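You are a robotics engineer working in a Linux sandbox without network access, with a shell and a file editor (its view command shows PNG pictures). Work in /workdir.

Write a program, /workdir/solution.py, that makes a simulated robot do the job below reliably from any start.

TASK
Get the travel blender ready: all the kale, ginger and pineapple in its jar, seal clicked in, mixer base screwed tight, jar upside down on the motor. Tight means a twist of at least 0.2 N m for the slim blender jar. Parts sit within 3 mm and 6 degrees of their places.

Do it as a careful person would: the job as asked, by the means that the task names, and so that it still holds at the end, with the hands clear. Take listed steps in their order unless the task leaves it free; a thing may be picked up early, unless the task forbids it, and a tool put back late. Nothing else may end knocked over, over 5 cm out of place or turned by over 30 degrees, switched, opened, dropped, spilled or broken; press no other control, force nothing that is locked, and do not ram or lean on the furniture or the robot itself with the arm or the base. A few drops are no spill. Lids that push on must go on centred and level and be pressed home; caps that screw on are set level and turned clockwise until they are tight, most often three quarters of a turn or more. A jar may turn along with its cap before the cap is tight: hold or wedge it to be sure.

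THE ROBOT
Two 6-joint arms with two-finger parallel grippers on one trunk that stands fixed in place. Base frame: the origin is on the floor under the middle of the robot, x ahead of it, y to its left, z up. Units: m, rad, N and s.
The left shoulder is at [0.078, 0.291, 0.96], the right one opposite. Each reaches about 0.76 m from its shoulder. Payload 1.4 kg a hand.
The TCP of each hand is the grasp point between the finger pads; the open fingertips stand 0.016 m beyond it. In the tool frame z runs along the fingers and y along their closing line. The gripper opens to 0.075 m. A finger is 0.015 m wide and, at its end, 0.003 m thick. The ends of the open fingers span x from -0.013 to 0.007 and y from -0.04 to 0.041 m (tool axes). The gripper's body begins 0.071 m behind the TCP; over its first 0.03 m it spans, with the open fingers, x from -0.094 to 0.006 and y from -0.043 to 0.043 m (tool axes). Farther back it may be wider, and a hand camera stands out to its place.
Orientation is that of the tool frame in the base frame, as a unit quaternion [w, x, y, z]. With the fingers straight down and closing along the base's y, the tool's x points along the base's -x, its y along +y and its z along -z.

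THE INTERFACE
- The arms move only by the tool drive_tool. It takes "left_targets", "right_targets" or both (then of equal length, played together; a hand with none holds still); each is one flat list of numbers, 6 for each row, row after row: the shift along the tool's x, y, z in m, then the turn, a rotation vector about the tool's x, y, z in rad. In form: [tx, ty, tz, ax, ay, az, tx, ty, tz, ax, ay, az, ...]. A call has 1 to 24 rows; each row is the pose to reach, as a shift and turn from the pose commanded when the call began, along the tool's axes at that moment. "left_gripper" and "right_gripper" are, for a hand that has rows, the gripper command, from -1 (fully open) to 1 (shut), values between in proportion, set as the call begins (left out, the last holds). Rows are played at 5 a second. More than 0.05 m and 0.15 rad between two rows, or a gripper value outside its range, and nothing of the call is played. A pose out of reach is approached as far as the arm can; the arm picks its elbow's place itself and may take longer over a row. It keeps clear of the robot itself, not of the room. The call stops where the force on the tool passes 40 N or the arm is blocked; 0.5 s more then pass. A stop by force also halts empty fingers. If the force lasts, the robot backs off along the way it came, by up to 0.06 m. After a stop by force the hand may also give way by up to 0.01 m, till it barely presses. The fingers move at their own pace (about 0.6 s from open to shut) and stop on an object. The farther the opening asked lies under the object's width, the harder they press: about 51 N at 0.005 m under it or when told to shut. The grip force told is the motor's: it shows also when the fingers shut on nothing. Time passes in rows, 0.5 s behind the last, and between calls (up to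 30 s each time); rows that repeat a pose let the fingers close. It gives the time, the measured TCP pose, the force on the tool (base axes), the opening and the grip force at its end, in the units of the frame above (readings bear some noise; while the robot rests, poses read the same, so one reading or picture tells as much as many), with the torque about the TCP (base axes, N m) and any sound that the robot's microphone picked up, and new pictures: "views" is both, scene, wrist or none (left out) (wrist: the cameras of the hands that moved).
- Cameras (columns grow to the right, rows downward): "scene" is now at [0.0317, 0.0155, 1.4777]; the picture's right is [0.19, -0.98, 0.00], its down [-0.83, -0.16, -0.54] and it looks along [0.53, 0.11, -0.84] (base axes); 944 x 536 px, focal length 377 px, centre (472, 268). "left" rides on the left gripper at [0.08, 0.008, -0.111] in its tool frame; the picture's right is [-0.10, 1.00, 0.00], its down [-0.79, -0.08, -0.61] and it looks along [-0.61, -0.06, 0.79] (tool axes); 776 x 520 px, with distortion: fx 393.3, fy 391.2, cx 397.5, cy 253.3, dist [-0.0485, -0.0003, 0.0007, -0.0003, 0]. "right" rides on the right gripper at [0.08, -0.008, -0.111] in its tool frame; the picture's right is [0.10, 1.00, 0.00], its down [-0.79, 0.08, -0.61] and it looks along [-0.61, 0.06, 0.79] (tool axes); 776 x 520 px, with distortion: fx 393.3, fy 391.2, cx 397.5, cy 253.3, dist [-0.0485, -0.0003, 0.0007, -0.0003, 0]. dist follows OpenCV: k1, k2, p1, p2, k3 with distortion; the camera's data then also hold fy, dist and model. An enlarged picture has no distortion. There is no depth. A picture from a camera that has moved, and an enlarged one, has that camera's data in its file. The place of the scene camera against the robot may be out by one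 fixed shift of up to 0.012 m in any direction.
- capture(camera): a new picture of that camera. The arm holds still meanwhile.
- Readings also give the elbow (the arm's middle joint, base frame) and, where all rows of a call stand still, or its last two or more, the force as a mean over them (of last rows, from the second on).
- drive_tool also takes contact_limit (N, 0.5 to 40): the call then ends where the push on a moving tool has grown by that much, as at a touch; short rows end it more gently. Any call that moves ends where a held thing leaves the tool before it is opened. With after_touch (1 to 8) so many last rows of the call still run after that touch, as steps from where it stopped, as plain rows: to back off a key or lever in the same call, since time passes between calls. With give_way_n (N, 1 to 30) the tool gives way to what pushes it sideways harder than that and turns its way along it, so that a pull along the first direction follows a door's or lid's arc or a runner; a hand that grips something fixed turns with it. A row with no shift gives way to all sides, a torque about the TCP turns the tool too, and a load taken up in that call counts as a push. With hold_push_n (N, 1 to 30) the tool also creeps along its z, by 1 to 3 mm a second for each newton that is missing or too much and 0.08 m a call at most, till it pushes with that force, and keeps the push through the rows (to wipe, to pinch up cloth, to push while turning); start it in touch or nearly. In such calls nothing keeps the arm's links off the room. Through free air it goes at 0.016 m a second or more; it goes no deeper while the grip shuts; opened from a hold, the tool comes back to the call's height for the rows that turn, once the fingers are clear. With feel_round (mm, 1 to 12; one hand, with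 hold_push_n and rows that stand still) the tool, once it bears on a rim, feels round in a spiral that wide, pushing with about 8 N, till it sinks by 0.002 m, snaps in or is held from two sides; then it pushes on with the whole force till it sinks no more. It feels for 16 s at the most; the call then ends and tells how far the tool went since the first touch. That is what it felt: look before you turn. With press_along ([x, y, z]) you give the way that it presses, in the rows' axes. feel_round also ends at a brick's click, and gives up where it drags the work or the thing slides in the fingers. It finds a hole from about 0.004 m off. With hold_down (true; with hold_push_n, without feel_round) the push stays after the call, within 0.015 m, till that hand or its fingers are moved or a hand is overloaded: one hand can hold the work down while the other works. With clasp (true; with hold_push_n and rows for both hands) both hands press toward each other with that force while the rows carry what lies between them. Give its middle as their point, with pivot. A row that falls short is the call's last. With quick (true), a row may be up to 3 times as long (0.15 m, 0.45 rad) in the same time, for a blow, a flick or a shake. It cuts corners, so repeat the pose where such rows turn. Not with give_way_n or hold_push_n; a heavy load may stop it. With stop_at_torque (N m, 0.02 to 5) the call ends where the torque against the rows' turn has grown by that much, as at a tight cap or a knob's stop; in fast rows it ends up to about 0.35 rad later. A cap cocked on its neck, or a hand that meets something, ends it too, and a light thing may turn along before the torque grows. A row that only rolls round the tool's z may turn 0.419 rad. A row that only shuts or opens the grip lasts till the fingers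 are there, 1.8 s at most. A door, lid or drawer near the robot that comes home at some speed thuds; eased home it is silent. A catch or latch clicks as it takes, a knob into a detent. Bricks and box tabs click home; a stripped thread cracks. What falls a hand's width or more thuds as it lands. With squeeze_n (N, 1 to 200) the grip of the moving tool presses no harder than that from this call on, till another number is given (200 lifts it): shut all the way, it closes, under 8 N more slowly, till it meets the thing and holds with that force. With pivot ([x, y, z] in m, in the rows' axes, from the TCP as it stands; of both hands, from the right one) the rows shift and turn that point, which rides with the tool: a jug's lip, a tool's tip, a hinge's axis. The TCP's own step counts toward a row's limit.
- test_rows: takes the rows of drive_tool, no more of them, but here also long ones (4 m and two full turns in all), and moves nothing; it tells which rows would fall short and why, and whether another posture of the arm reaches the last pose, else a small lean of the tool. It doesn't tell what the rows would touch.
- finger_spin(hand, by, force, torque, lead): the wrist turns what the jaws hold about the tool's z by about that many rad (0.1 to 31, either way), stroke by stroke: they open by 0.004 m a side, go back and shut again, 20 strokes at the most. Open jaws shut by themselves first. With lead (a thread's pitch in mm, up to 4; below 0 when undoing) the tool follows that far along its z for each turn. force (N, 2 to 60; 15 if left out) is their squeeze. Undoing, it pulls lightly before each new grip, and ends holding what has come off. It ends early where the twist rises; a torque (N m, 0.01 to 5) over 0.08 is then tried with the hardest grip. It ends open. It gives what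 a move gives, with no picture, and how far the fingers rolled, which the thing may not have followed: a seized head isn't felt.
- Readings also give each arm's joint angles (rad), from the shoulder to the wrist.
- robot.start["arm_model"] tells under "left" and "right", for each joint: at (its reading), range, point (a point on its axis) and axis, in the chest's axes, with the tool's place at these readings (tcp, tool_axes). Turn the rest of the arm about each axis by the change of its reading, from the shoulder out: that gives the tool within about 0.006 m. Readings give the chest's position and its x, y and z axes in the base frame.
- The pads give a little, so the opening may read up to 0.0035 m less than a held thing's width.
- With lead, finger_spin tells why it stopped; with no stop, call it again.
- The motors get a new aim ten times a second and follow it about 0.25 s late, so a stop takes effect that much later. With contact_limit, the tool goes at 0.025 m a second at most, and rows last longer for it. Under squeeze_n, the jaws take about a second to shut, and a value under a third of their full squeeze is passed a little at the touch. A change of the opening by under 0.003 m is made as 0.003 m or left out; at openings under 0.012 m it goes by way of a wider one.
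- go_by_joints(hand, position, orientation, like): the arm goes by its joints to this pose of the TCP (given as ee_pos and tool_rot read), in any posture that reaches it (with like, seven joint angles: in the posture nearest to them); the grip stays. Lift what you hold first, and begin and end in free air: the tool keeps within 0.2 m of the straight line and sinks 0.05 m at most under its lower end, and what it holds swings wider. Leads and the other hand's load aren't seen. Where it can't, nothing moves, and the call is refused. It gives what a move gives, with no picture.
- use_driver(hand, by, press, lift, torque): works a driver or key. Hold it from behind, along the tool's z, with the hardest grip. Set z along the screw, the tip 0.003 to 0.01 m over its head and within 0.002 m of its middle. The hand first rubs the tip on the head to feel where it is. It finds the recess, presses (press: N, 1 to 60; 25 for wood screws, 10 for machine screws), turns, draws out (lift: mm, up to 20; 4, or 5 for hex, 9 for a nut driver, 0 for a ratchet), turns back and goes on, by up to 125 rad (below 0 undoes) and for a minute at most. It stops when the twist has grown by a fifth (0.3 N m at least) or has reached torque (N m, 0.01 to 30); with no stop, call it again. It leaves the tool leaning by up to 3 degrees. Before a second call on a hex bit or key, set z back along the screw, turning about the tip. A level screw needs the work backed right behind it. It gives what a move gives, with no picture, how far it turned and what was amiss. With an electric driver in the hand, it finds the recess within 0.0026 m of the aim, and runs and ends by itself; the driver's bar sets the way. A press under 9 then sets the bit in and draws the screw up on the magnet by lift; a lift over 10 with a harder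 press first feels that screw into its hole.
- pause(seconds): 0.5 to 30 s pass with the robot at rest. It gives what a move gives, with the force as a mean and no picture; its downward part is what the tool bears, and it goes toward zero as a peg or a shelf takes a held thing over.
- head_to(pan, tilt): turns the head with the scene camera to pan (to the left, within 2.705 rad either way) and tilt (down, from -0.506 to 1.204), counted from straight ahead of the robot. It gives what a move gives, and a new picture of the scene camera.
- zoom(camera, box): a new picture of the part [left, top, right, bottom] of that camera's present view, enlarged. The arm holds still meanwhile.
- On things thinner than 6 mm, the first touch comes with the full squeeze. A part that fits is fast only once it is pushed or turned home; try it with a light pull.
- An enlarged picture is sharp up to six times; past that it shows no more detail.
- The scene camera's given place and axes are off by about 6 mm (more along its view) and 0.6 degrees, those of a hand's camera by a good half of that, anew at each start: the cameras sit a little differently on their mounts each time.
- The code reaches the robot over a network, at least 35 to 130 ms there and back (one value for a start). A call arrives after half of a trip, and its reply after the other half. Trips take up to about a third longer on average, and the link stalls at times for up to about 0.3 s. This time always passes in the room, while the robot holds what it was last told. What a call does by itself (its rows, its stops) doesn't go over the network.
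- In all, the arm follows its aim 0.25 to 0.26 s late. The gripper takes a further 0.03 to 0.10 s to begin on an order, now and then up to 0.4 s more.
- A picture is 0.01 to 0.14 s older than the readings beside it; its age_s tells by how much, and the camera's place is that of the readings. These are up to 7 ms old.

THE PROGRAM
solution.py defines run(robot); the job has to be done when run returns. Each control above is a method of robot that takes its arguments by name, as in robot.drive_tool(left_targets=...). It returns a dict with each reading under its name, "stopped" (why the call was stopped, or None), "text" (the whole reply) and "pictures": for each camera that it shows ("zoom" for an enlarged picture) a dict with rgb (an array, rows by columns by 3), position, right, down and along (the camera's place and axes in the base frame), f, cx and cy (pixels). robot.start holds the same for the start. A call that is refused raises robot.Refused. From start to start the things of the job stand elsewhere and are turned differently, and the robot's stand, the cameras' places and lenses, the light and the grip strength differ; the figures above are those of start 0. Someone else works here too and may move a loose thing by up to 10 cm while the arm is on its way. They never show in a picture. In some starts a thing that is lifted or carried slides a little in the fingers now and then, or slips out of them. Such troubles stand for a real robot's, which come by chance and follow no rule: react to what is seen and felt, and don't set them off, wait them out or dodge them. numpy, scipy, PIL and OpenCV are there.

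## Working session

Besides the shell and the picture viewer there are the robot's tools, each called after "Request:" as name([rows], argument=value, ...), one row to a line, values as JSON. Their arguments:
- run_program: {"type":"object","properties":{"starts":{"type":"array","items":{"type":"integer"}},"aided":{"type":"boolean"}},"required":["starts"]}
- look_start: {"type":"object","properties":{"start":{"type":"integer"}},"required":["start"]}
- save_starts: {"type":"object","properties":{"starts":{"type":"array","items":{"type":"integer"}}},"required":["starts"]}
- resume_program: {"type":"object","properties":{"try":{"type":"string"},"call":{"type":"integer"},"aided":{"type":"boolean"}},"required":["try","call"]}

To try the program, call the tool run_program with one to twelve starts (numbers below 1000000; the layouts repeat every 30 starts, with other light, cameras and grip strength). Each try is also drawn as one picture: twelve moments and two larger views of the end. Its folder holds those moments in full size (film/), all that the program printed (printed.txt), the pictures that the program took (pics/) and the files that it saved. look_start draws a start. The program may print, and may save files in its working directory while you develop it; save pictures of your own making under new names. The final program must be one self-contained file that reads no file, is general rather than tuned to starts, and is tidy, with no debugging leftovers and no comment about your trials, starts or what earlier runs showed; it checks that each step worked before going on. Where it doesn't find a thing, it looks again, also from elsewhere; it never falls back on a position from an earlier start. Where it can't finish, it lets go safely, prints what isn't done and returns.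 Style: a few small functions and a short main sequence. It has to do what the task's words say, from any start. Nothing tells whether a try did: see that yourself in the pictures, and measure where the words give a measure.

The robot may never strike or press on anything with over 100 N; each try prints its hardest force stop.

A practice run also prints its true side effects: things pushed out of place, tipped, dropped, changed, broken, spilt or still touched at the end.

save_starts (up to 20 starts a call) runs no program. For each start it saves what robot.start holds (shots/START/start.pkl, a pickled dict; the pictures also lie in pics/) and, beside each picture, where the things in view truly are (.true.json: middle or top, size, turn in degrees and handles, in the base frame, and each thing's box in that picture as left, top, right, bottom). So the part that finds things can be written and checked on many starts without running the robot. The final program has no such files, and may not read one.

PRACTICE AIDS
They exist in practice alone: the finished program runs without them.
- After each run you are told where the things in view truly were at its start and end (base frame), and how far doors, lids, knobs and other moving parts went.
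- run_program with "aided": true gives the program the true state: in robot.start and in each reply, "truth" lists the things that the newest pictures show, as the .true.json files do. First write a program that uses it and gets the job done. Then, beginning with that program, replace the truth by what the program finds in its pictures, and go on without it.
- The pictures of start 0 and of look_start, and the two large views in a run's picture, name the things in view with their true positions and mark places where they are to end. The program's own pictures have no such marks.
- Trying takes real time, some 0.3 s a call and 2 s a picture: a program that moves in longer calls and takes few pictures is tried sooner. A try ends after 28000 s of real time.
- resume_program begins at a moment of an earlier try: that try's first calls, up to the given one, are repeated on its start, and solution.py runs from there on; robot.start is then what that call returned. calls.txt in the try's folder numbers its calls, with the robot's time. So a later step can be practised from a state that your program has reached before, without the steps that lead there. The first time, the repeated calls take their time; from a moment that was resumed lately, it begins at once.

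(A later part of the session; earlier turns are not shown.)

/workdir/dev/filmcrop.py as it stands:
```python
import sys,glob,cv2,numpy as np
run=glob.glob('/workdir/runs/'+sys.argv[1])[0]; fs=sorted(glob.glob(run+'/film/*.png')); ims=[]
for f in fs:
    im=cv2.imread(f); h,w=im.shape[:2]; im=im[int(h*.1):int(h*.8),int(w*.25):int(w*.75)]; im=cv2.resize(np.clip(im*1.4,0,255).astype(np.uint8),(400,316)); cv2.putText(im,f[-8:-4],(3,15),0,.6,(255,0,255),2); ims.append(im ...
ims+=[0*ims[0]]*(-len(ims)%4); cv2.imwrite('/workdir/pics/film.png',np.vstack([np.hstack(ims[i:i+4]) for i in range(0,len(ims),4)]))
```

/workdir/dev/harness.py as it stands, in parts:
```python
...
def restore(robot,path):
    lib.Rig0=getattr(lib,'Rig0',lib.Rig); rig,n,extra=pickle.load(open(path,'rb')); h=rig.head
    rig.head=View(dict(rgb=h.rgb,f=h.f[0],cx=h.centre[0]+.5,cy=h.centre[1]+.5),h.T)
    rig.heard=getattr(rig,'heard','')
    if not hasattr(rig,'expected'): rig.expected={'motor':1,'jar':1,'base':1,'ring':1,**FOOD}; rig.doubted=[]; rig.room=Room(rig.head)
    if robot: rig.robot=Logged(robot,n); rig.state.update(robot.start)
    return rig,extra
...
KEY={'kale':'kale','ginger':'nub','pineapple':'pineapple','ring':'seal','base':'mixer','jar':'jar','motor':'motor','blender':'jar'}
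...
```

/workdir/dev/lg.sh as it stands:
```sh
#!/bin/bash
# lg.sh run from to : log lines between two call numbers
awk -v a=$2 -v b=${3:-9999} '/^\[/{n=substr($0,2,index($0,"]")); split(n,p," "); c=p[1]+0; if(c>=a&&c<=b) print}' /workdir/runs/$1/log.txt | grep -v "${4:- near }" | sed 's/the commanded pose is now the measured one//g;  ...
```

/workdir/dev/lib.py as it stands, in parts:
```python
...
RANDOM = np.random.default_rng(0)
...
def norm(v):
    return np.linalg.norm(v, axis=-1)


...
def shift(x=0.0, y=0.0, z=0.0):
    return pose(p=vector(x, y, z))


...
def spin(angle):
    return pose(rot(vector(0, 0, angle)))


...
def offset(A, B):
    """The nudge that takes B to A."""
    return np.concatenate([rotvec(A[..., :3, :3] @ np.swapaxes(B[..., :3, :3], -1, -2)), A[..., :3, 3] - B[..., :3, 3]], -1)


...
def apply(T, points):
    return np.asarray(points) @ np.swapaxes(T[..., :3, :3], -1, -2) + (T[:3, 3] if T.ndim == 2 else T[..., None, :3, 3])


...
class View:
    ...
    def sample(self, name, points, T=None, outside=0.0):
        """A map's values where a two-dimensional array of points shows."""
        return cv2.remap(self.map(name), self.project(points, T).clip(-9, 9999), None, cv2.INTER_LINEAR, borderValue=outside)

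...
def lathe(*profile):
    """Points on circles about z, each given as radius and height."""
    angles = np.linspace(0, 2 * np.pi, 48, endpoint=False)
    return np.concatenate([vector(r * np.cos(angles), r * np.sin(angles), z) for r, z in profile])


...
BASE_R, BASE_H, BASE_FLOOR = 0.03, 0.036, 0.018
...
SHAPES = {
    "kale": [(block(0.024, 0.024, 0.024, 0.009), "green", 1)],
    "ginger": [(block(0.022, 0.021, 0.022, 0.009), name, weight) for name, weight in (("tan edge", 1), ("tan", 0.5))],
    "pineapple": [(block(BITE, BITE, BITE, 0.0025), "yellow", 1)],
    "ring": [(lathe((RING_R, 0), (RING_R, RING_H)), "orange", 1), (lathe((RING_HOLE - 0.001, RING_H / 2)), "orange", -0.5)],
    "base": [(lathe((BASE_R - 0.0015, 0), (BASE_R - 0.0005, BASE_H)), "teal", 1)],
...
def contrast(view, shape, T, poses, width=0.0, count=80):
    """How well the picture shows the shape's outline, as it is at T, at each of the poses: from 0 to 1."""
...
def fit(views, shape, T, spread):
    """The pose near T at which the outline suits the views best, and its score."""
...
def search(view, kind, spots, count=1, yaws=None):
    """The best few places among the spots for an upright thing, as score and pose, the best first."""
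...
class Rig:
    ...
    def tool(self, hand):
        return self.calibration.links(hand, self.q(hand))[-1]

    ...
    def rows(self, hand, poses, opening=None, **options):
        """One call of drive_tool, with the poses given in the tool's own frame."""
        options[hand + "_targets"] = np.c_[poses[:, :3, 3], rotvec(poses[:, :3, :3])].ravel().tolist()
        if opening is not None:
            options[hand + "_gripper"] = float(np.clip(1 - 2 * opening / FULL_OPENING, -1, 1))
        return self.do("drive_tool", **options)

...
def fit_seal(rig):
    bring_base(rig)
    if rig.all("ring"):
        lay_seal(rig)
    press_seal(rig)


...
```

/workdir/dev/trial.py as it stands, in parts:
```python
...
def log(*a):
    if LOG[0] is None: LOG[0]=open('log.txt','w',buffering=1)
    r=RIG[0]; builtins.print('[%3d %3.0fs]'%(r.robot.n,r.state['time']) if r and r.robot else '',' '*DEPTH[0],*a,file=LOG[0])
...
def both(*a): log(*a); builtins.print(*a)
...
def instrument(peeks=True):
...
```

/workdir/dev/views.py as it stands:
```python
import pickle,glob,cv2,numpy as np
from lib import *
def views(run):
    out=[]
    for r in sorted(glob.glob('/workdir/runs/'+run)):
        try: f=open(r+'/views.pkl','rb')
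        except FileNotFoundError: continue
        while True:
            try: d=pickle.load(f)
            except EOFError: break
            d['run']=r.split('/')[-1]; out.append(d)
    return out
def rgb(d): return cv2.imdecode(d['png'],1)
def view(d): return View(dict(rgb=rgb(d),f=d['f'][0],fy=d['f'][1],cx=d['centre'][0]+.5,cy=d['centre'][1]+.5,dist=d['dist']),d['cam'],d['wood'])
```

View /workdir/pics/a.png

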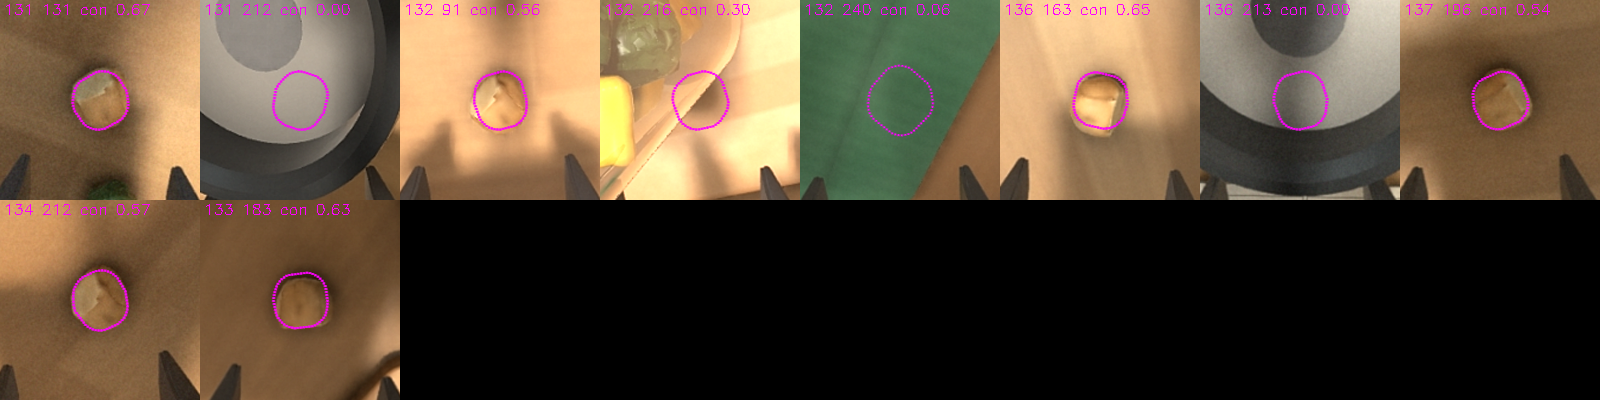

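```bash
cd /workdir/runs; python3 - <<'EOF'
import re,glob
for f in sorted(glob.glob('03[34]*/log.txt')):
    out=[]
    for l in open(f):
        m=re.search(r'\[ *(\d+).*in hand (kale|pine|ginger|jar)\w* err \[(.*?)\] open ([\d.]+)',l)
        if m:
            e=[float(x) for x in m[3].split()]
            if max(map(abs,e))>=5: out.append('%s:%s%s'%(m[1],m[2],[int(x) for x in e]))
    print(f[:12],*out)
EOF
../dev/lg.sh 034_start136 50 66; grep -h near 034*/log.txt | python3 -c "
import sys,re,collections,numpy as np
D=collections.defaultdict(list)
for l in sys.stdin:
    for k,a,b in re.findall(r'(\w+)\(([-\d.]+),([-\d.]+)\)',l):
        for w,v in (('w',a),('h',b)):
            if v!='-': D[k,w].append(float(v))
for k in sorted(D): print(k,len(D[k]),np.percentile(D[k],[0,2,10,50]).round(2))
"
cat > ../solution.py <<'EOF'
import sys; sys.path.insert(0,'/workdir/dev')
from trial import *
def run(robot):
    instrument(); RIG[0]=rig=restore(robot,'/workdir/runs/034_start131/fit_seal.pkl')[0]
    T0=rig.tool('left')
    def st(l): both(l,(offset(rig.tool('left'),T0)*[1,1,-1,1e3,1e3,1e3]).round(3),rig.q('left')[5],'M',rig.state['left_wrist_torque'],rig.state['right_wrist_torque'],'F',rig.state['left_force'],rig.state['right_force'],rig.heard)
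    rig.do('pause',seconds=.5); st('rest')
    for k in range(7):
        rig.rows('left',spin(np.array([0.05]*3))); st(k)
        if abs(rig.state['left_wrist_torque'][2])>1.0: break
    rig.do('capture',camera='scene'); t=rig.robot.truth; both([(k,t[k]['yaw'],t[k]['centre']) for k in t if 'jar' in k or 'mixer' in k])
EOF
```

```text
033_start100 63:jar[423, -118, -746]
033_start101 64:jar[-336, 511, -667] 93:kale[5, 1, 0] 100:kale[5, -3, 1]
033_start103 63:jar[-281, 545, -664]
033_start105 66:jar[313, -252, -802]
034_start130 90:kale[2, 5, -1]
034_start131
034_start132
034_start133 154:pine[5, -3, 1] 193:ginger[1, -5, 0]
034_start134 154:kale[1, -5, 0]
034_start135 180:ginger[5, 7, 0]
034_start136 61:jar[11, 2, 0]
034_start137
034_start138 86:pine[3, 7, 0] 94:pine[11, -3, 3] 193:ginger[1, -5, 0]
[ 50 82s] CHECKPOINT cal call 50
[ 50 82s] things motor@[0.512 0.1 0.74 ] jar@[ 0.542 -0.007 0.74 ] base@[ 0.531 -0.22 0.74 ] ring@[ 0.638 -0.067 0.755] rest@[ 0.638 -0.067 0.74 ] kale@[ 0.459 -0.013 0.7
[ 50 82s] fill_jar 
[ 50 82s] bring_jar 
[ 50 82s] plan stand the jar 0.97
[ 50 82s] relocate jar@[ 0.542 -0.007 0.74 ] 
[ 50 82s] plan move the jar 1.00
[ 50 82s] take left jar@[ 0.542 -0.007 0.74 ] T[ 0.536 -0.008 0.818] z[ 0.89 0.22 -0.4 ] 
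[ 50 82s] grasp left jar@[ 0.542 -0.007 0.74 ] T[ 0.536 -0.008 0.818] z[ 0.89 0.22 -0.4 ] 
[ 53 90s] fit jar 0.28 moved [ 0. 0. 0. 13.9 -0.5 0. ] err [13. -2. 1.]
[ 53 90s] fit jar 0.27 moved [0. 0. 0. 0.5 1.5 0. ] err [-1. 0. 1.]
[ 53 90s] close_on left jar@[ 0.556 -0.007 0.74 ] T[ 0.55 -0.009 0.818] z[ 0.89 0.22 -0.4 ] 
[ 61 99s] in hand jar err [11. 2. -0.] open 0.058 36.0
[ 61 99s] set_down left T[0.362 0.159 0.83 ] z[ 0.43 -0.81 -0.4 ] 
[ 65 107s] leave left 
('bas', 'h') 11 [1.12 1.32 2.1  2.75]
('bas', 'w') 24 [0.92 0.99 1.65 2.7 ]
('gin', 'h') 19 [0.7  0.75 0.85 1.02]
('gin', 'w') 32 [0.45 0.58 0.68 0.88]
('jar', 'h') 21 [0.94 0.95 1.11 1.62]
('jar', 'w') 3 [0.46 0.48 0.58 1.04]
('kal', 'h') 72 [1.02 1.23 1.4  1.42]
('kal', 'w') 60 [0.22 1.28 1.33 1.4 ]
('mot', 'h') 35 [1.02 1.06 1.12 1.44]
('mot', 'w') 24 [0.97 1.09 1.32 1.73]
('pin', 'h') 49 [1.17 1.28 1.38 1.41]
('pin', 'w') 44 [0.47 0.89 1.14 1.38]
('rin', 'h') 8 [1.76 1.76 1.77 1.8 ]
('rin', 'w') 13 [0.   0.38 1.57 1.74]
```

Request:
resume_program(try="034_start131", call=370, aided=true)

```text
start 131: the program ran to its end; ended at 549 s after 8 calls; force stops 0; side effects: tb base is still touched; tb jar is still touched; picture: runs/036_start131/film.png
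truly, at the start (base frame, m): small mixer base middle [0.569, -0.154, 0.758], turned -177.0 degrees; pineapple cube middle [0.262, 0.125, 0.764], turned -59.0 degrees; pineapple cube middle [0.326, -0.074, 0.752], turned -77.0 degrees; pineapple cube middle [0.556, 0.136, 0.752], turned -165.0 degrees; ginger nub middle [0.443, -0.104, 0.751], turned 2.0 degrees; kale wad middle [0.366, 0.276, 0.752], turned 26.0 degrees; kale wad middle [0.46, -0.049, 0.752], turned -83.0 degrees; kale wad middle [0.501, 0.179, 0.752], turned 108.0 degrees; seal ring middle [0.592, -0.291, 0.757], turned -61.0 degrees; slim blender jar middle [0.726, -0.049, 0.817], turned 114.0 degrees; small chopping board middle [0.331, 0.115, 0.746], turned -38.0 degrees; travel blender motor middle [0.583, 0.032, 0.791], turned -45.0 degrees; ginger shot pack middle [0.279, 0.371, 0.758], turned 43.0 degrees; drying rest middle [0.592, -0.291, 0.747], turned -61.0 degrees
truly, at the end (base frame, m): small mixer base middle [0.368, 0.135, 0.912], turned 145.0 degrees; pineapple cube middle [0.371, 0.127, 0.768], turned -53.0 degrees; pineapple cube middle [0.382, 0.135, 0.791], turned 78.0 degrees; pineapple cube middle [0.357, 0.136, 0.836], turned -123.0 degrees; ginger nub middle [0.362, 0.12, 0.799], turned 97.0 degrees; kale wad middle [0.358, 0.142, 0.787], turned 75.0 degrees; kale wad middle [0.376, 0.124, 0.818], turned 162.0 degrees; kale wad middle [0.367, 0.148, 0.811], turned 22.0 degrees; seal ring middle [0.368, 0.135, 0.91], turned -145.0 degrees; slim blender jar middle [0.369, 0.135, 0.83], turned 145.0 degrees; small chopping board middle [0.331, 0.115, 0.746], turned -38.0 degrees; travel blender motor middle [0.583, 0.032, 0.791], turned -45.0 degrees; ginger shot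 pack middle [0.279, 0.371, 0.758], turned 43.0 degrees; leaflet middle [0.706, 0.261, 0.873], turned -44.0 degrees; green mailer right lid wing middle [0.186, 0.435, 0.741], turned to 0.0 degrees (shut 90.0, open 0.0); green mailer back wall middle [0.066, 0.447, 0.741], turned to -0.0 degrees (shut 90.0, open 0.0)
truly, parts that move: green mailer right lid wing turns from 90 (shut) to 0 (open) degrees: 0 at the start, 0 to 0 on the way, 0 at the end; green mailer back wall turns from 90 (shut) to 0 (open) degrees: -0 at the start, -0 to -0 on the way, -0 at the end; green mailer lid turns from 90 (shut) to 0 (open) degrees: -0 at the start, -0 to -0 on the way, -0 at the end
rest [ 0.  0. -0.  0.  0.  0.] 1.897 M [-0.06, 0.05, -0.1] [0.06, -0.01, 0.01] F [1.1, 0.3, 1.1] [-0.3, -1.4, -0.2] snap
0 [ 0.001  0.003  0.014 -0.148  0.555 -0.56 ] 1.881 M [-0.01, 0.01, 0.3] [0.0, 0.03, -0.25] F [-0.9, -0.6, -0.1] [-0.3, -0.5, 0.3] snap
1 [-0.003  0.004  0.035  1.353 -0.656 -0.35 ] 1.859 M [0.04, 0.18, 0.57] [-0.12, -0.12, -0.49] F [1.0, -1.2, 0.3] [-1.0, 0.4, 0.8] snap
2 [-0.007  0.001  0.063  2.326 -1.926 -0.353] 1.831 M [0.04, 0.18, 0.72] [-0.12, -0.15, -0.67] F [-1.4, -1.0, 0.4] [-1.0, 0.7, -0.1] snap
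3 [-0.005  0.001  0.11   3.678 -1.899 -0.439] 1.782 M [0.03, 0.05, 0.79] [-0.15, -0.05, -0.75] F [-1.0, -1.0, -0.1] [-0.5, 1.5, -0.4] snap
4 [-0.006 -0.002  0.136  4.929 -1.883 -0.623] 1.754 M [0.09, 0.11, 1.0] [-0.18, -0.15, -0.93] F [-0.3, -1.8, 1.0] [-1.0, 1.9, -0.3] snap
5 [-0.006 -0.005  0.169  5.696 -2.449 -0.67 ] 1.721 M [0.09, 0.07, 1.13] [-0.18, -0.15, -1.08] F [-0.8, -2.3, -0.7] [-1.1, 2.5, 0.3] snap
[('small mixer base', 145.0, [0.368, 0.135, 0.912]), ('slim blender jar', 145.0, [0.369, 0.135, 0.83])]
```

```bash
cd /workdir/dev; ./lg.sh 034_start131 408 420; tail -9 ../runs/034_start131/calls.txt; ls ../runs/034_start131/film ../runs/034_start131/pics | tail -12; cat > /tmp/t.py <<'EOF'
import sys; sys.path.insert(0,'/workdir/dev')
from views import *; import data,json
for r in '131','136','130','132':
  for d in views('034_start'+r)[-1:]:
    print(r,d['n'],d['label'],[(t['name'][:12],t['centre'],t['tilt']) for t in d['truth'] if any(k in t['name'] for k in('jar','mixer','motor'))], [T[:3,2].round(2) for T in d['tools'].values()])
EOF
python3 /tmp/t.py; python3 filmcrop.py 034_start131
```

```text
[410 603s] fit motor 0.00 moved [0. 0. 0. 0.5 0.2 0. ] err [2. 0. 1.]
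[410 603s] fit motor 0.69 moved [ 0. 0. 0. -0.4 -0.1 0. ] err [ 1. -0. 1.]
[413 608s] in [ 4.596 -1.352 7.177]
[414 608s] in hand blender err [ -0. -1. -12.] open 0.0585 46.7
[417 614s] CHECKPOINT mount call 417
[417 614s] cpu 90 rss 347 MB
409 602.8 s capture
410 602.9 s zoom
411 604.2 s drive_tool
412 604.9 s drive_tool
413 608.3 s drive_tool
414 608.3 s capture
415 609.4 s drive_tool
416 610.8 s drive_tool
417 614.4 s drive_tool
439_right.json
439_right.png
446_right.json
446_right.png
451_left.json
451_left.png
453_left.json
453_left.png
454_zoom.json
454_zoom.png
458_left.json
458_left.png
131 414 release [('small mixer ', [0.597, 0.03, 0.859], 5), ('slim blender', [0.59, 0.031, 0.941], 5), ('travel blend', [0.583, 0.032, 0.791], 0)] [array([ 0.68, -0.4 , -0.61]), array([0.95, 0.01, 0.31])]
136 419 release [('small mixer ', [0.52, 0.106, 0.86], 3), ('slim blender', [0.519, 0.102, 0.942], 3), ('travel blend', [0.513, 0.103, 0.791], 0)] [array([ 0.42, -0.29, -0.86]), array([ 0.97, -0.01,  0.25])]
130 400 release [('small mixer ', [0.477, 0.139, 0.84], 1), ('slim blender', [0.478, 0.138, 0.922], 1), ('travel blend', [0.477, 0.138, 0.791], 0)] [array([ 0.38, -0.11, -0.92]), array([ 0.97, -0.01,  0.23])]
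132 418 release [('small mixer ', [0.552, 0.072, 0.859], 3), ('slim blender', [0.55, 0.069, 0.943], 3), ('travel blend', [0.548, 0.067, 0.791], 0)] [array([ 0.56, -0.3 , -0.77]), array([ 0.96, -0.01,  0.28])]
```

```bash
cd /workdir/dev; cat > /tmp/t.py <<'EOF'
import sys; sys.path.insert(0,'/workdir/dev')
from views import *; import data,collections
from harness import KEY
np.set_printoptions(precision=2,suppress=True,linewidth=200)
E=collections.defaultdict(list); O=collections.defaultdict(list)
for r in range(130,139):
    D=views('034_start%d'%r); prev=None; res=[]
    for d in D:
        if d['kind']=='base':
            v=view(d); top=d['T']; disc=apply(top,lathe(*[(x,BASE_H) for x in np.arange(0.002,0.03,0.002)]))
            ring=[t for t in d['truth'] if 'seal' in t['name']]; b=[t for t in d['truth'] if 'mixer' in t['name']]
            inside=bool(ring and b and norm(np.subtract(ring[0]['centre'],b[0]['centre']))<0.03)
            O[d['label'],inside].append(v.sample('orange',disc[None]).mean())
        if d['label']=='confirm' and prev and prev['n']==d['n'] and d['kind'] in('jar','blender','motor'):
            c=[np.array(t['centre']) for t in d['truth']+prev['truth'] if KEY[d['kind']] in t['name']]
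            if c:
                vs=[view(prev),view(d)]; T0=shift(*(RANDOM.normal(size=2)*.002))@d['T'] if contrast(vs[1],SHAPES[d['kind']],d['T'],d['T'][None])[0]>.25 else prev['T']; sp=[0,0,0,.003,.003,0]
                f=[fit([v],SHAPES[d['kind']],T0,sp) for v in vs]; j=fit(vs,SHAPES[d['kind']],T0,sp)
                res.append((d['kind'],[(T[:2,3]-c[0][:2])*1000 for T in (f[0][1],f[1][1],max(f,key=lambda x:x[0])[1],j[1])],j[0]))
        prev=d
    m=np.median([x[1][3] for x in res if x[0]=='jar'],0)
    for k,e,s in res: E[k].append([*norm(np.array(e)-m),s])
for k in E: print(k,len(E[k]),'wrist head max joint score\n',np.percentile(E[k],[0,50,90,100],0))
for k in sorted(O): print(k,np.round(np.percentile(O[k],[0,50,100]),2),len(O[k]))
EOF
python3 /tmp/t.py
```

```text
jar 76 wrist head max joint score
 [[ 0.26  0.1   0.1   0.    0.2 ]
 [ 1.53  1.37  1.28  0.84  0.29]
 [ 6.24  3.32  3.84  3.53  0.34]
 [12.96  8.12 12.96  8.43  0.36]]
blender 10 wrist head max joint score
 [[  0.64   1.02   0.64   0.96   0.12]
 [ 70.67  72.36  71.07  70.12   0.24]
 [145.83 149.63 149.63 152.81   0.38]
 [147.93 154.28 154.28 156.43   0.44]]
motor 4 wrist head max joint score
 [[0.72 0.97 0.97 0.96 0.29]
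 [1.71 1.65 1.65 1.66 0.31]
 [4.35 2.01 2.01 2.05 0.34]
 [5.38 2.06 2.06 2.11 0.35]]
('confirm', False) [0.   0.   0.53] 9
('confirm', True) [0.21 0.25 0.37] 15
('handed', True) [0. 0. 0.] 5
('laid', True) [0.18 0.23 0.52] 5
('release', True) [0.13 0.18 0.29] 5
('swept', True) [0.23 0.25 0.3 ] 10
('taken', False) [0. 0. 0.] 3
('taken', True) [0.25 0.28 0.32] 5
```

```bash
cd /workdir/dev && wc -l p*.py && cat p1_geometry.py p2_views.py p3_outlines.py
```

```text
  130 p1_geometry.py
   95 p2_views.py
   88 p3_outlines.py
  106 p4_room.py
  135 p5_calibration.py
  183 p6_motion.py
  159 p7_looking.py
  188 p8_handling.py
  252 p9_steps.py
 1336 total
"""Gets the travel blender ready: food in the jar, seal clicked in, base screwed on, jar on the motor.

The head camera maps the grain of the table. Every picture of a hand camera is matched to that map,
which calibrates both arms and all three cameras; the things are then measured by their outlines.
"""
from collections import namedtuple
from functools import partial
from itertools import product

import cv2
import numpy as np
from scipy.spatial.transform import Rotation

# ---------------------------------------------------------------- geometry and the arms' kinematics

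UP = np.array([0.0, 0.0, 1.0])
SIDE = {"left": 1.0, "right": -1.0}
OTHER = {"left": "right", "right": "left"}
UPPER_ARM, FOREARM, FOREARM_BEND, WRIST_LINK = 0.264, 0.2522, 0.2402, 0.0739
WRIST_IN_TOOL = np.array([-0.0441, 0.0, -0.1663])
LOW = np.array([-2.583, -1.536, 0.035, -1.536, 0.035, -2.059])
HIGH = np.array([3.019, 2.059, 3.054, 1.536, 3.107, 2.059])
PARK = np.array([0.0, -0.9, 2.0, 0.2, np.pi / 2, 0.0])
FULL_OPENING = 0.075
RANDOM = np.random.default_rng(0)


class Failed(Exception):
    """A step did not work."""


def norm(v):
    return np.linalg.norm(v, axis=-1)


def unit(v):
    return v / norm(v)[..., None]


def vector(x, y, z):
    return np.stack(np.broadcast_arrays(x, y, z), -1).astype(float)


def rot(v):
    v = np.array(v, float)
    return Rotation.from_rotvec(v.reshape(-1, 3)).as_matrix().reshape(v.shape[:-1] + (3, 3))


def rotvec(R):
    return Rotation.from_matrix(R.reshape(-1, 3, 3).copy()).as_rotvec().reshape(R.shape[:-2] + (3,))


def pose(R=np.eye(3), p=(0, 0, 0)):
    T = np.zeros(np.broadcast_shapes(R.shape[:-2], np.shape(p)[:-1]) + (4, 4))
    T[..., :3, :3], T[..., :3, 3], T[..., 3, 3] = R, p, 1
    return T


def shift(x=0.0, y=0.0, z=0.0):
    return pose(p=vector(x, y, z))


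def twist(x, about=np.zeros(3)):
    """The pose that turns by x[:3] about a point and shifts by x[3:]."""
    R = rot(x[..., :3])
    return pose(R, about - R @ about + x[..., 3:])


def spin(angle):
    return pose(rot(vector(0, 0, angle)))


def nudge(T, x):
    """T turned about its own origin by x[:3] and shifted by x[3:], both in the base's axes."""
    return pose(rot(x[..., :3]) @ T[..., :3, :3], T[..., :3, 3] + x[..., 3:])


def offset(A, B):
    """The nudge that takes B to A."""
    return np.concatenate([rotvec(A[..., :3, :3] @ np.swapaxes(B[..., :3, :3], -1, -2)), A[..., :3, 3] - B[..., :3, 3]], -1)


def bearing(v):
    return np.arctan2(v[..., 1], v[..., 0])


def apply(T, points):
    return np.asarray(points) @ np.swapaxes(T[..., :3, :3], -1, -2) + (T[:3, 3] if T.ndim == 2 else T[..., None, :3, 3])


inv = np.linalg.inv


def aim(heading, slant, roll=0.0):
    """Tool axes with the fingers `slant` from straight down toward `heading`, rolled about themselves."""
    return rot(vector(0, 0, heading)) @ rot(vector(0, np.pi - slant, 0)) @ rot(vector(0, 0, roll))


def between(A, B, count):
    """`count` evenly spaced poses on the straight way from A to B, ending with B."""
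    return nudge(A, np.linspace(0, offset(B, A), count + 1)[1:])


def chain(hand, q):
    """The poses of the upper arm, the forearm, the wrist link and the tool at the joint angles q."""
    s, q = SIDE[hand], np.moveaxis(q, -1, 0)
    upper = pose(rot(vector(0, 0, -s * q[0])), [0.06, 0.3 * s, 0.96]) @ pose(rot(vector(0, q[1], 0)), [0.02, 0, 0])
    fore = upper @ pose(rot(vector(0, q[2] - FOREARM_BEND, 0)), [0, 0, UPPER_ARM])
    wrist = fore @ pose(rot(vector(0, q[3] + FOREARM_BEND, 0)), [0, 0, FOREARM])
    swing = rot(vector(s * (np.pi / 2 - q[4]), 0, 0)) @ rot(vector(0, 0, -s * q[5]))
    return upper, fore, wrist, wrist @ pose(swing, [0, 0, WRIST_LINK]) @ pose(p=-WRIST_IN_TOOL)


def joints(hand, T):
    """The joint angles for tool poses, and the elbow's margin to full stretch (below 0: out of reach)."""
    s = SIDE[hand]
    wrist = T[..., :3, 3] + T[..., :3, :3] @ WRIST_IN_TOOL - [0.06, 0.3 * s, 0.96]
    heading = bearing(wrist)
    R = rot(vector(0, 0, -heading)) @ T[..., :3, :3]
    pitch = (np.arctan2(R[..., 0, 2], R[..., 2, 2]) + 1) % (2 * np.pi) - 1
    swing = np.arcsin(np.clip(R[..., 1, 2], -1, 1))
    roll = np.arctan2(R[..., 1, 0], R[..., 1, 1])
    x = norm(wrist[..., :2]) - 0.02 - WRIST_LINK * np.sin(pitch)
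    z = wrist[..., 2] - WRIST_LINK * np.cos(pitch)
    cosine = (x * x + z * z - UPPER_ARM ** 2 - FOREARM ** 2) / (2 * UPPER_ARM * FOREARM)
    bend = np.arccos(np.clip(cosine, -1, 1))
    lift = np.arctan2(x, z) - np.arctan2(FOREARM * np.sin(bend), UPPER_ARM + FOREARM * np.cos(bend))
    elbow = bend + FOREARM_BEND
    return np.stack([-s * heading, lift, elbow, pitch - lift - elbow, np.pi / 2 + s * swing, -s * roll], -1), 2 * (0.985 - cosine)

# ---------------------------------------------------------------- pictures

TABLE = 0.74


def blur(image, sigma):
    return cv2.GaussianBlur(image.astype(np.float32), (0, 0), sigma)


def grow(mask, radius):
    """The mask widened by so many pixels, or narrowed if the radius is below 0."""
    disc = cv2.getStructuringElement(cv2.MORPH_ELLIPSE, (2 * abs(radius) + 1,) * 2)
    return (cv2.dilate if radius > 0 else cv2.erode)(mask.astype(np.uint8), disc) > 0


def grid(low, high, step, z=TABLE):
    """Points that fill a level rectangle; rows run along x and columns along y."""
    return vector(np.arange(low[0], high[0], step)[:, None], np.arange(low[1], high[1], step), z)


def camera_pose(picture):
    return pose(rot(rotvec(np.transpose([picture[axis] for axis in ("right", "down", "along")]))), picture["position"])


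def stitch(pictures):
    """One picture of the whole table from the head camera's picture and enlarged parts of it."""
    f, centre = pictures[-1]["f"], pictures[-1]["f"] * np.array([1.05, 0.5])
    rgb = np.zeros((*np.int32(2 * centre[::-1]), 3), np.uint8)
    for part in pictures:
        k = f / part["f"]
        move = np.c_[k * np.eye(2), centre - 0.5 - k * (np.array([part["cx"], part["cy"]]) - 0.5)]
        cv2.warpAffine(part["rgb"], move, rgb.shape[1::-1], rgb, borderMode=cv2.BORDER_TRANSPARENT)
    return {"rgb": rgb, "f": f, "cx": centre[0], "cy": centre[1]}


def ramp(x, low, high):
    return np.clip((x - low) / (high - low), 0, 1)


def wood_colour(tint, typical):
    """The commonest tint near the typical one."""
    for radius in (0.2, 0.12, 0.08):
        typical = np.median(np.r_[tint[norm((tint - typical) * [1, 1.6]) < radius], [typical] * 300], 0)
    return typical


# Maps that make a material stand out, from log brightness and from yellowness and redness beside the table's wood.
MAPS = {
    "light": lambda light, yellow, red: light,
    "edge": lambda light, yellow, red: light / 0.12,
    "tan edge": lambda light, yellow, red: np.where(grow((abs(yellow) > 0.3) | (abs(red) > 0.17), 2), np.nan, light / 0.15),
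    "tan": lambda light, yellow, red: np.where(grow((abs(yellow) > 0.3) | (abs(red) > 0.17), 2), np.nan, yellow / 0.06),
    "dark": lambda light, yellow, red: -light / 0.4,
    "haze": lambda light, yellow, red: np.where(grow((abs(yellow) > 0.33) | (abs(red) > 0.22), 1), np.nan, -yellow / 0.07),
    "wood": lambda light, yellow, red: grow((abs(blur(yellow, 1.5)) < 0.16) & (abs(blur(red, 1.5)) < 0.08), -2),
    "grey": lambda light, yellow, red: ramp(yellow, -0.15, -0.35) * ramp(red, -0.45, -0.38),
    "green": lambda light, yellow, red: 2 * ramp(red, -0.05, -0.3) * ramp(yellow, -0.45, -0.3),
    "yellow": lambda light, yellow, red: 2 * ramp(yellow, 0.05, 0.35) * ramp(red, 0.2, 0.08),
    "teal": lambda light, yellow, red: 2 * ramp(red, -0.03, -0.35) * ramp(yellow, -0.1, -0.3),
    "orange": lambda light, yellow, red: 2 * ramp(red, 0.12, 0.45) * ramp(yellow, 0.0, 0.15),
}


class View:
    """A picture with its lens and the camera's pose."""

    def __init__(self, picture, T, wood=(0.54, 0.28)):
        self.T, self.rgb, self.maps = T, picture["rgb"], {}
        self.f = np.float32([picture["f"], picture.get("fy", picture["f"])])
        self.centre = np.float32([picture["cx"], picture["cy"]]) - 0.5
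        self.dist = np.float32(picture.get("dist", np.zeros(5)))
        r, g, b = cv2.split(blur(self.rgb, 0.7) + 6)
        yellow, red = np.log(r * g / b ** 2) / 2, np.log(r / g)
        self.wood = wood_colour(np.c_[yellow[::4, ::4].ravel(), red[::4, ::4].ravel()], wood).tolist()
        self.channels = np.log((r + g + b) / 3), yellow - self.wood[0], red - self.wood[1]

    def map(self, name):
        if name not in self.maps:
            self.maps = dict(list(self.maps.items())[-2:], **{name: np.asarray(MAPS[name](*self.channels), np.float32)})
        return self.maps[name]

    def project(self, points, T=None):
        into = np.float32(inv(self.T if T is None else T))
        x, y, z = (into[:3, :3] @ np.float32(points).reshape(-1, 3).T + into[:3, 3:]).reshape(3, *points.shape[:-1])
        x, y = x / np.maximum(z, 1e-4), y / np.maximum(z, 1e-4)
        if self.dist.any():
            k1, k2, p1, p2, _ = self.dist
            r2 = np.minimum(x * x + y * y, 3)
            k = 1 + k1 * r2 + k2 * r2 * r2 + 2 * p1 * y + 2 * p2 * x
            x, y = k * x + p2 * r2, k * y + p1 * r2
        return np.stack([x * self.f[0] + self.centre[0], y * self.f[1] + self.centre[1]], -1)

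    def sample(self, name, points, T=None, outside=0.0):
        """A map's values where a two-dimensional array of points shows."""
        return cv2.remap(self.map(name), self.project(points, T).clip(-9, 9999), None, cv2.INTER_LINEAR, borderValue=outside)
# ---------------------------------------------------------------- finding things by their outlines


def lathe(*profile):
    """Points on circles about z, each given as radius and height."""
    angles = np.linspace(0, 2 * np.pi, 48, endpoint=False)
    return np.concatenate([vector(r * np.cos(angles), r * np.sin(angles), z) for r, z in profile])


def block(x, y, z, rounding=0.0005, at=(0, 0, 0)):
    """Points on a box with rounded edges that stands on the given point."""
    ways = unit(np.mgrid[-5:6:2, -5:6:2, -5:6:2].reshape(3, -1).T)
    return np.sign(ways) * (vector(x, y, z) / 2 - rounding) + ways * rounding + [0, 0, z / 2] + at


BITE, BOARD, REST = 0.023, 0.012, 0.015
RING_R, RING_HOLE, RING_H = 0.0266, 0.0209, 0.004
BASE_R, BASE_H, BASE_FLOOR = 0.03, 0.036, 0.018
JAR_R, JAR_H, NECK_R, NECK_H = 0.03, 0.155, 0.0265, 0.018
MOTOR_R, MOTOR_H, WELL_DEPTH = 0.048, 0.102, 0.02
BLENDER_H = JAR_H + BASE_FLOOR + RING_H
JAR = lathe((JAR_R - 0.002, 0), (JAR_R, 0.003), (JAR_R, JAR_H - NECK_H), (NECK_R, JAR_H))

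# Each thing is a list of convex parts: points on it, the map in which it stands out, and its weight (below 0: a hole).
SHAPES = {
    "kale": [(block(0.024, 0.024, 0.024, 0.009), "green", 1)],
    "ginger": [(block(0.022, 0.021, 0.022, 0.009), name, weight) for name, weight in (("tan edge", 1), ("tan", 0.5))],
    "pineapple": [(block(BITE, BITE, BITE, 0.0025), "yellow", 1)],
    "ring": [(lathe((RING_R, 0), (RING_R, RING_H)), "orange", 1), (lathe((RING_HOLE - 0.001, RING_H / 2)), "orange", -0.5)],
    "base": [(lathe((BASE_R - 0.0015, 0), (BASE_R - 0.0005, BASE_H)), "teal", 1)],
    "jar": [(JAR * [0.93, 0.93, 1], "haze", 1), (JAR, "edge", 0.7), (lathe((NECK_R, JAR_H)), "haze", 0.3)],
    "blender": [(lathe((BASE_R, BLENDER_H - BASE_H), (BASE_R - 0.001, BLENDER_H - 0.001)), "teal", 1), (JAR, "edge", 0.5)],
    "motor": [(lathe((0.0388, 0.081), (0.0367, MOTOR_H)), "dark", 1), (lathe((MOTOR_R, 0), (MOTOR_R, 0.008), (0.0367, MOTOR_H)), "dark", 0.7)],
    "board": [(np.concatenate([lathe((0.015, 0), (0.015, BOARD)) + (x, y, 0) for x in (-0.1, 0.1) for y in (-0.06, 0.06)]), "edge", 1)],
    "rest": [(block(0.08, 0.072, 0.004), "edge", 1)] + [(block(0.07, 0.008, 0.011, at=(0, y, 0.004)), "edge", 0.5) for y in (-0.012, 0.012)],
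}


def outline(cloud, eye, count):
    """Evenly spread points on the silhouette of a convex cloud, and the outward direction at each."""
    rays = cloud - eye
    axes = np.linalg.svd(rays.mean(0)[None])[2]
    flat = rays @ axes[1:].T / abs(rays @ axes[:1].T)
    hull = cv2.convexHull(flat.astype(np.float32), returnPoints=False)[:, 0]
    hull = np.r_[hull, hull[0]]
    length = np.r_[0, np.cumsum(norm(np.diff(flat[hull], axis=0)))]
    along = np.linspace(0, length[-1], count, endpoint=False)
    points = np.transpose([np.interp(along, length, c) for c in cloud[hull].T])
    out = unit(np.cross(np.diff(cloud[hull], axis=0)[np.searchsorted(length, along, "right") - 1], points - eye))
    return points, out * np.sign(np.sum(out * (points - cloud.mean(0))))


def contrast(view, shape, T, poses, width=0.0, count=80):
    """How well the picture shows the shape's outline, as it is at T, at each of the poses: from 0 to 1."""
    eye = apply(inv(T), view.T[:3, 3])
    total = 0
    for cloud, name, weight in shape:
        points, out = outline(cloud, eye, count)
        out *= np.maximum(width, 1.8 * norm(points - eye) / view.f[0])[:, None]
        step = np.subtract(*(view.sample(name, apply(poses, points + side * out), outside=np.nan) for side in (-1, 1)))
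        step = np.tanh(np.nan_to_num(step))
        total = total + (abs(step * weight) if "edge" in name else step * weight).mean(-1)
    return total / sum(abs(part[2]) for part in shape)


def fit(views, shape, T, spread):
    """The pose near T at which the outline suits the views best, and its score."""
    spread = np.array(spread, float)
    for _ in range(9):
        steps = RANDOM.normal(size=(100 * np.count_nonzero(spread), 6)) * spread
        scores = np.mean([contrast(view, shape, T, nudge(T, steps), 0.6 * spread[3:].max()) for view in views], 0)
        best = steps[np.argsort(-scores)[:len(steps) // 12]]
        T, spread = nudge(T, best.mean(0)), np.minimum(0.35 * spread + best.std(0), 0.8 * spread)
    return np.mean([contrast(view, shape, T, T[None]) for view in views]), T


def search(view, kind, spots, count=1, yaws=None):
    """The best few places among the spots for an upright thing, as score and pose, the best first."""
    shape, eye = SHAPES[kind], view.T[:3, 3]
    poses = shift(*spots.T) @ spin(bearing(spots - eye)) if yaws is None else shift(*spots.T) @ spin(RANDOM.uniform(*yaws, len(spots)))
    middle = poses[norm(spots - spots.mean(0)).argmin()]
    scores = np.concatenate([contrast(view, shape, middle, part, 0.004, 32) for part in np.array_split(poses, len(poses) // 9000 + 1)])
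    found = []
    while len(found) < count + 2 and scores.max() > 0.1:
        best = scores.argmax()
        found.append(fit([view], shape, poses[best], [0, 0, 0 if yaws is None else np.ptp(yaws) / 5, 0.004, 0.004, 0]))
        scores[norm(spots - spots[best]) < 0.02] = 0
    return sorted(found, key=lambda f: -f[0])[:count]
```

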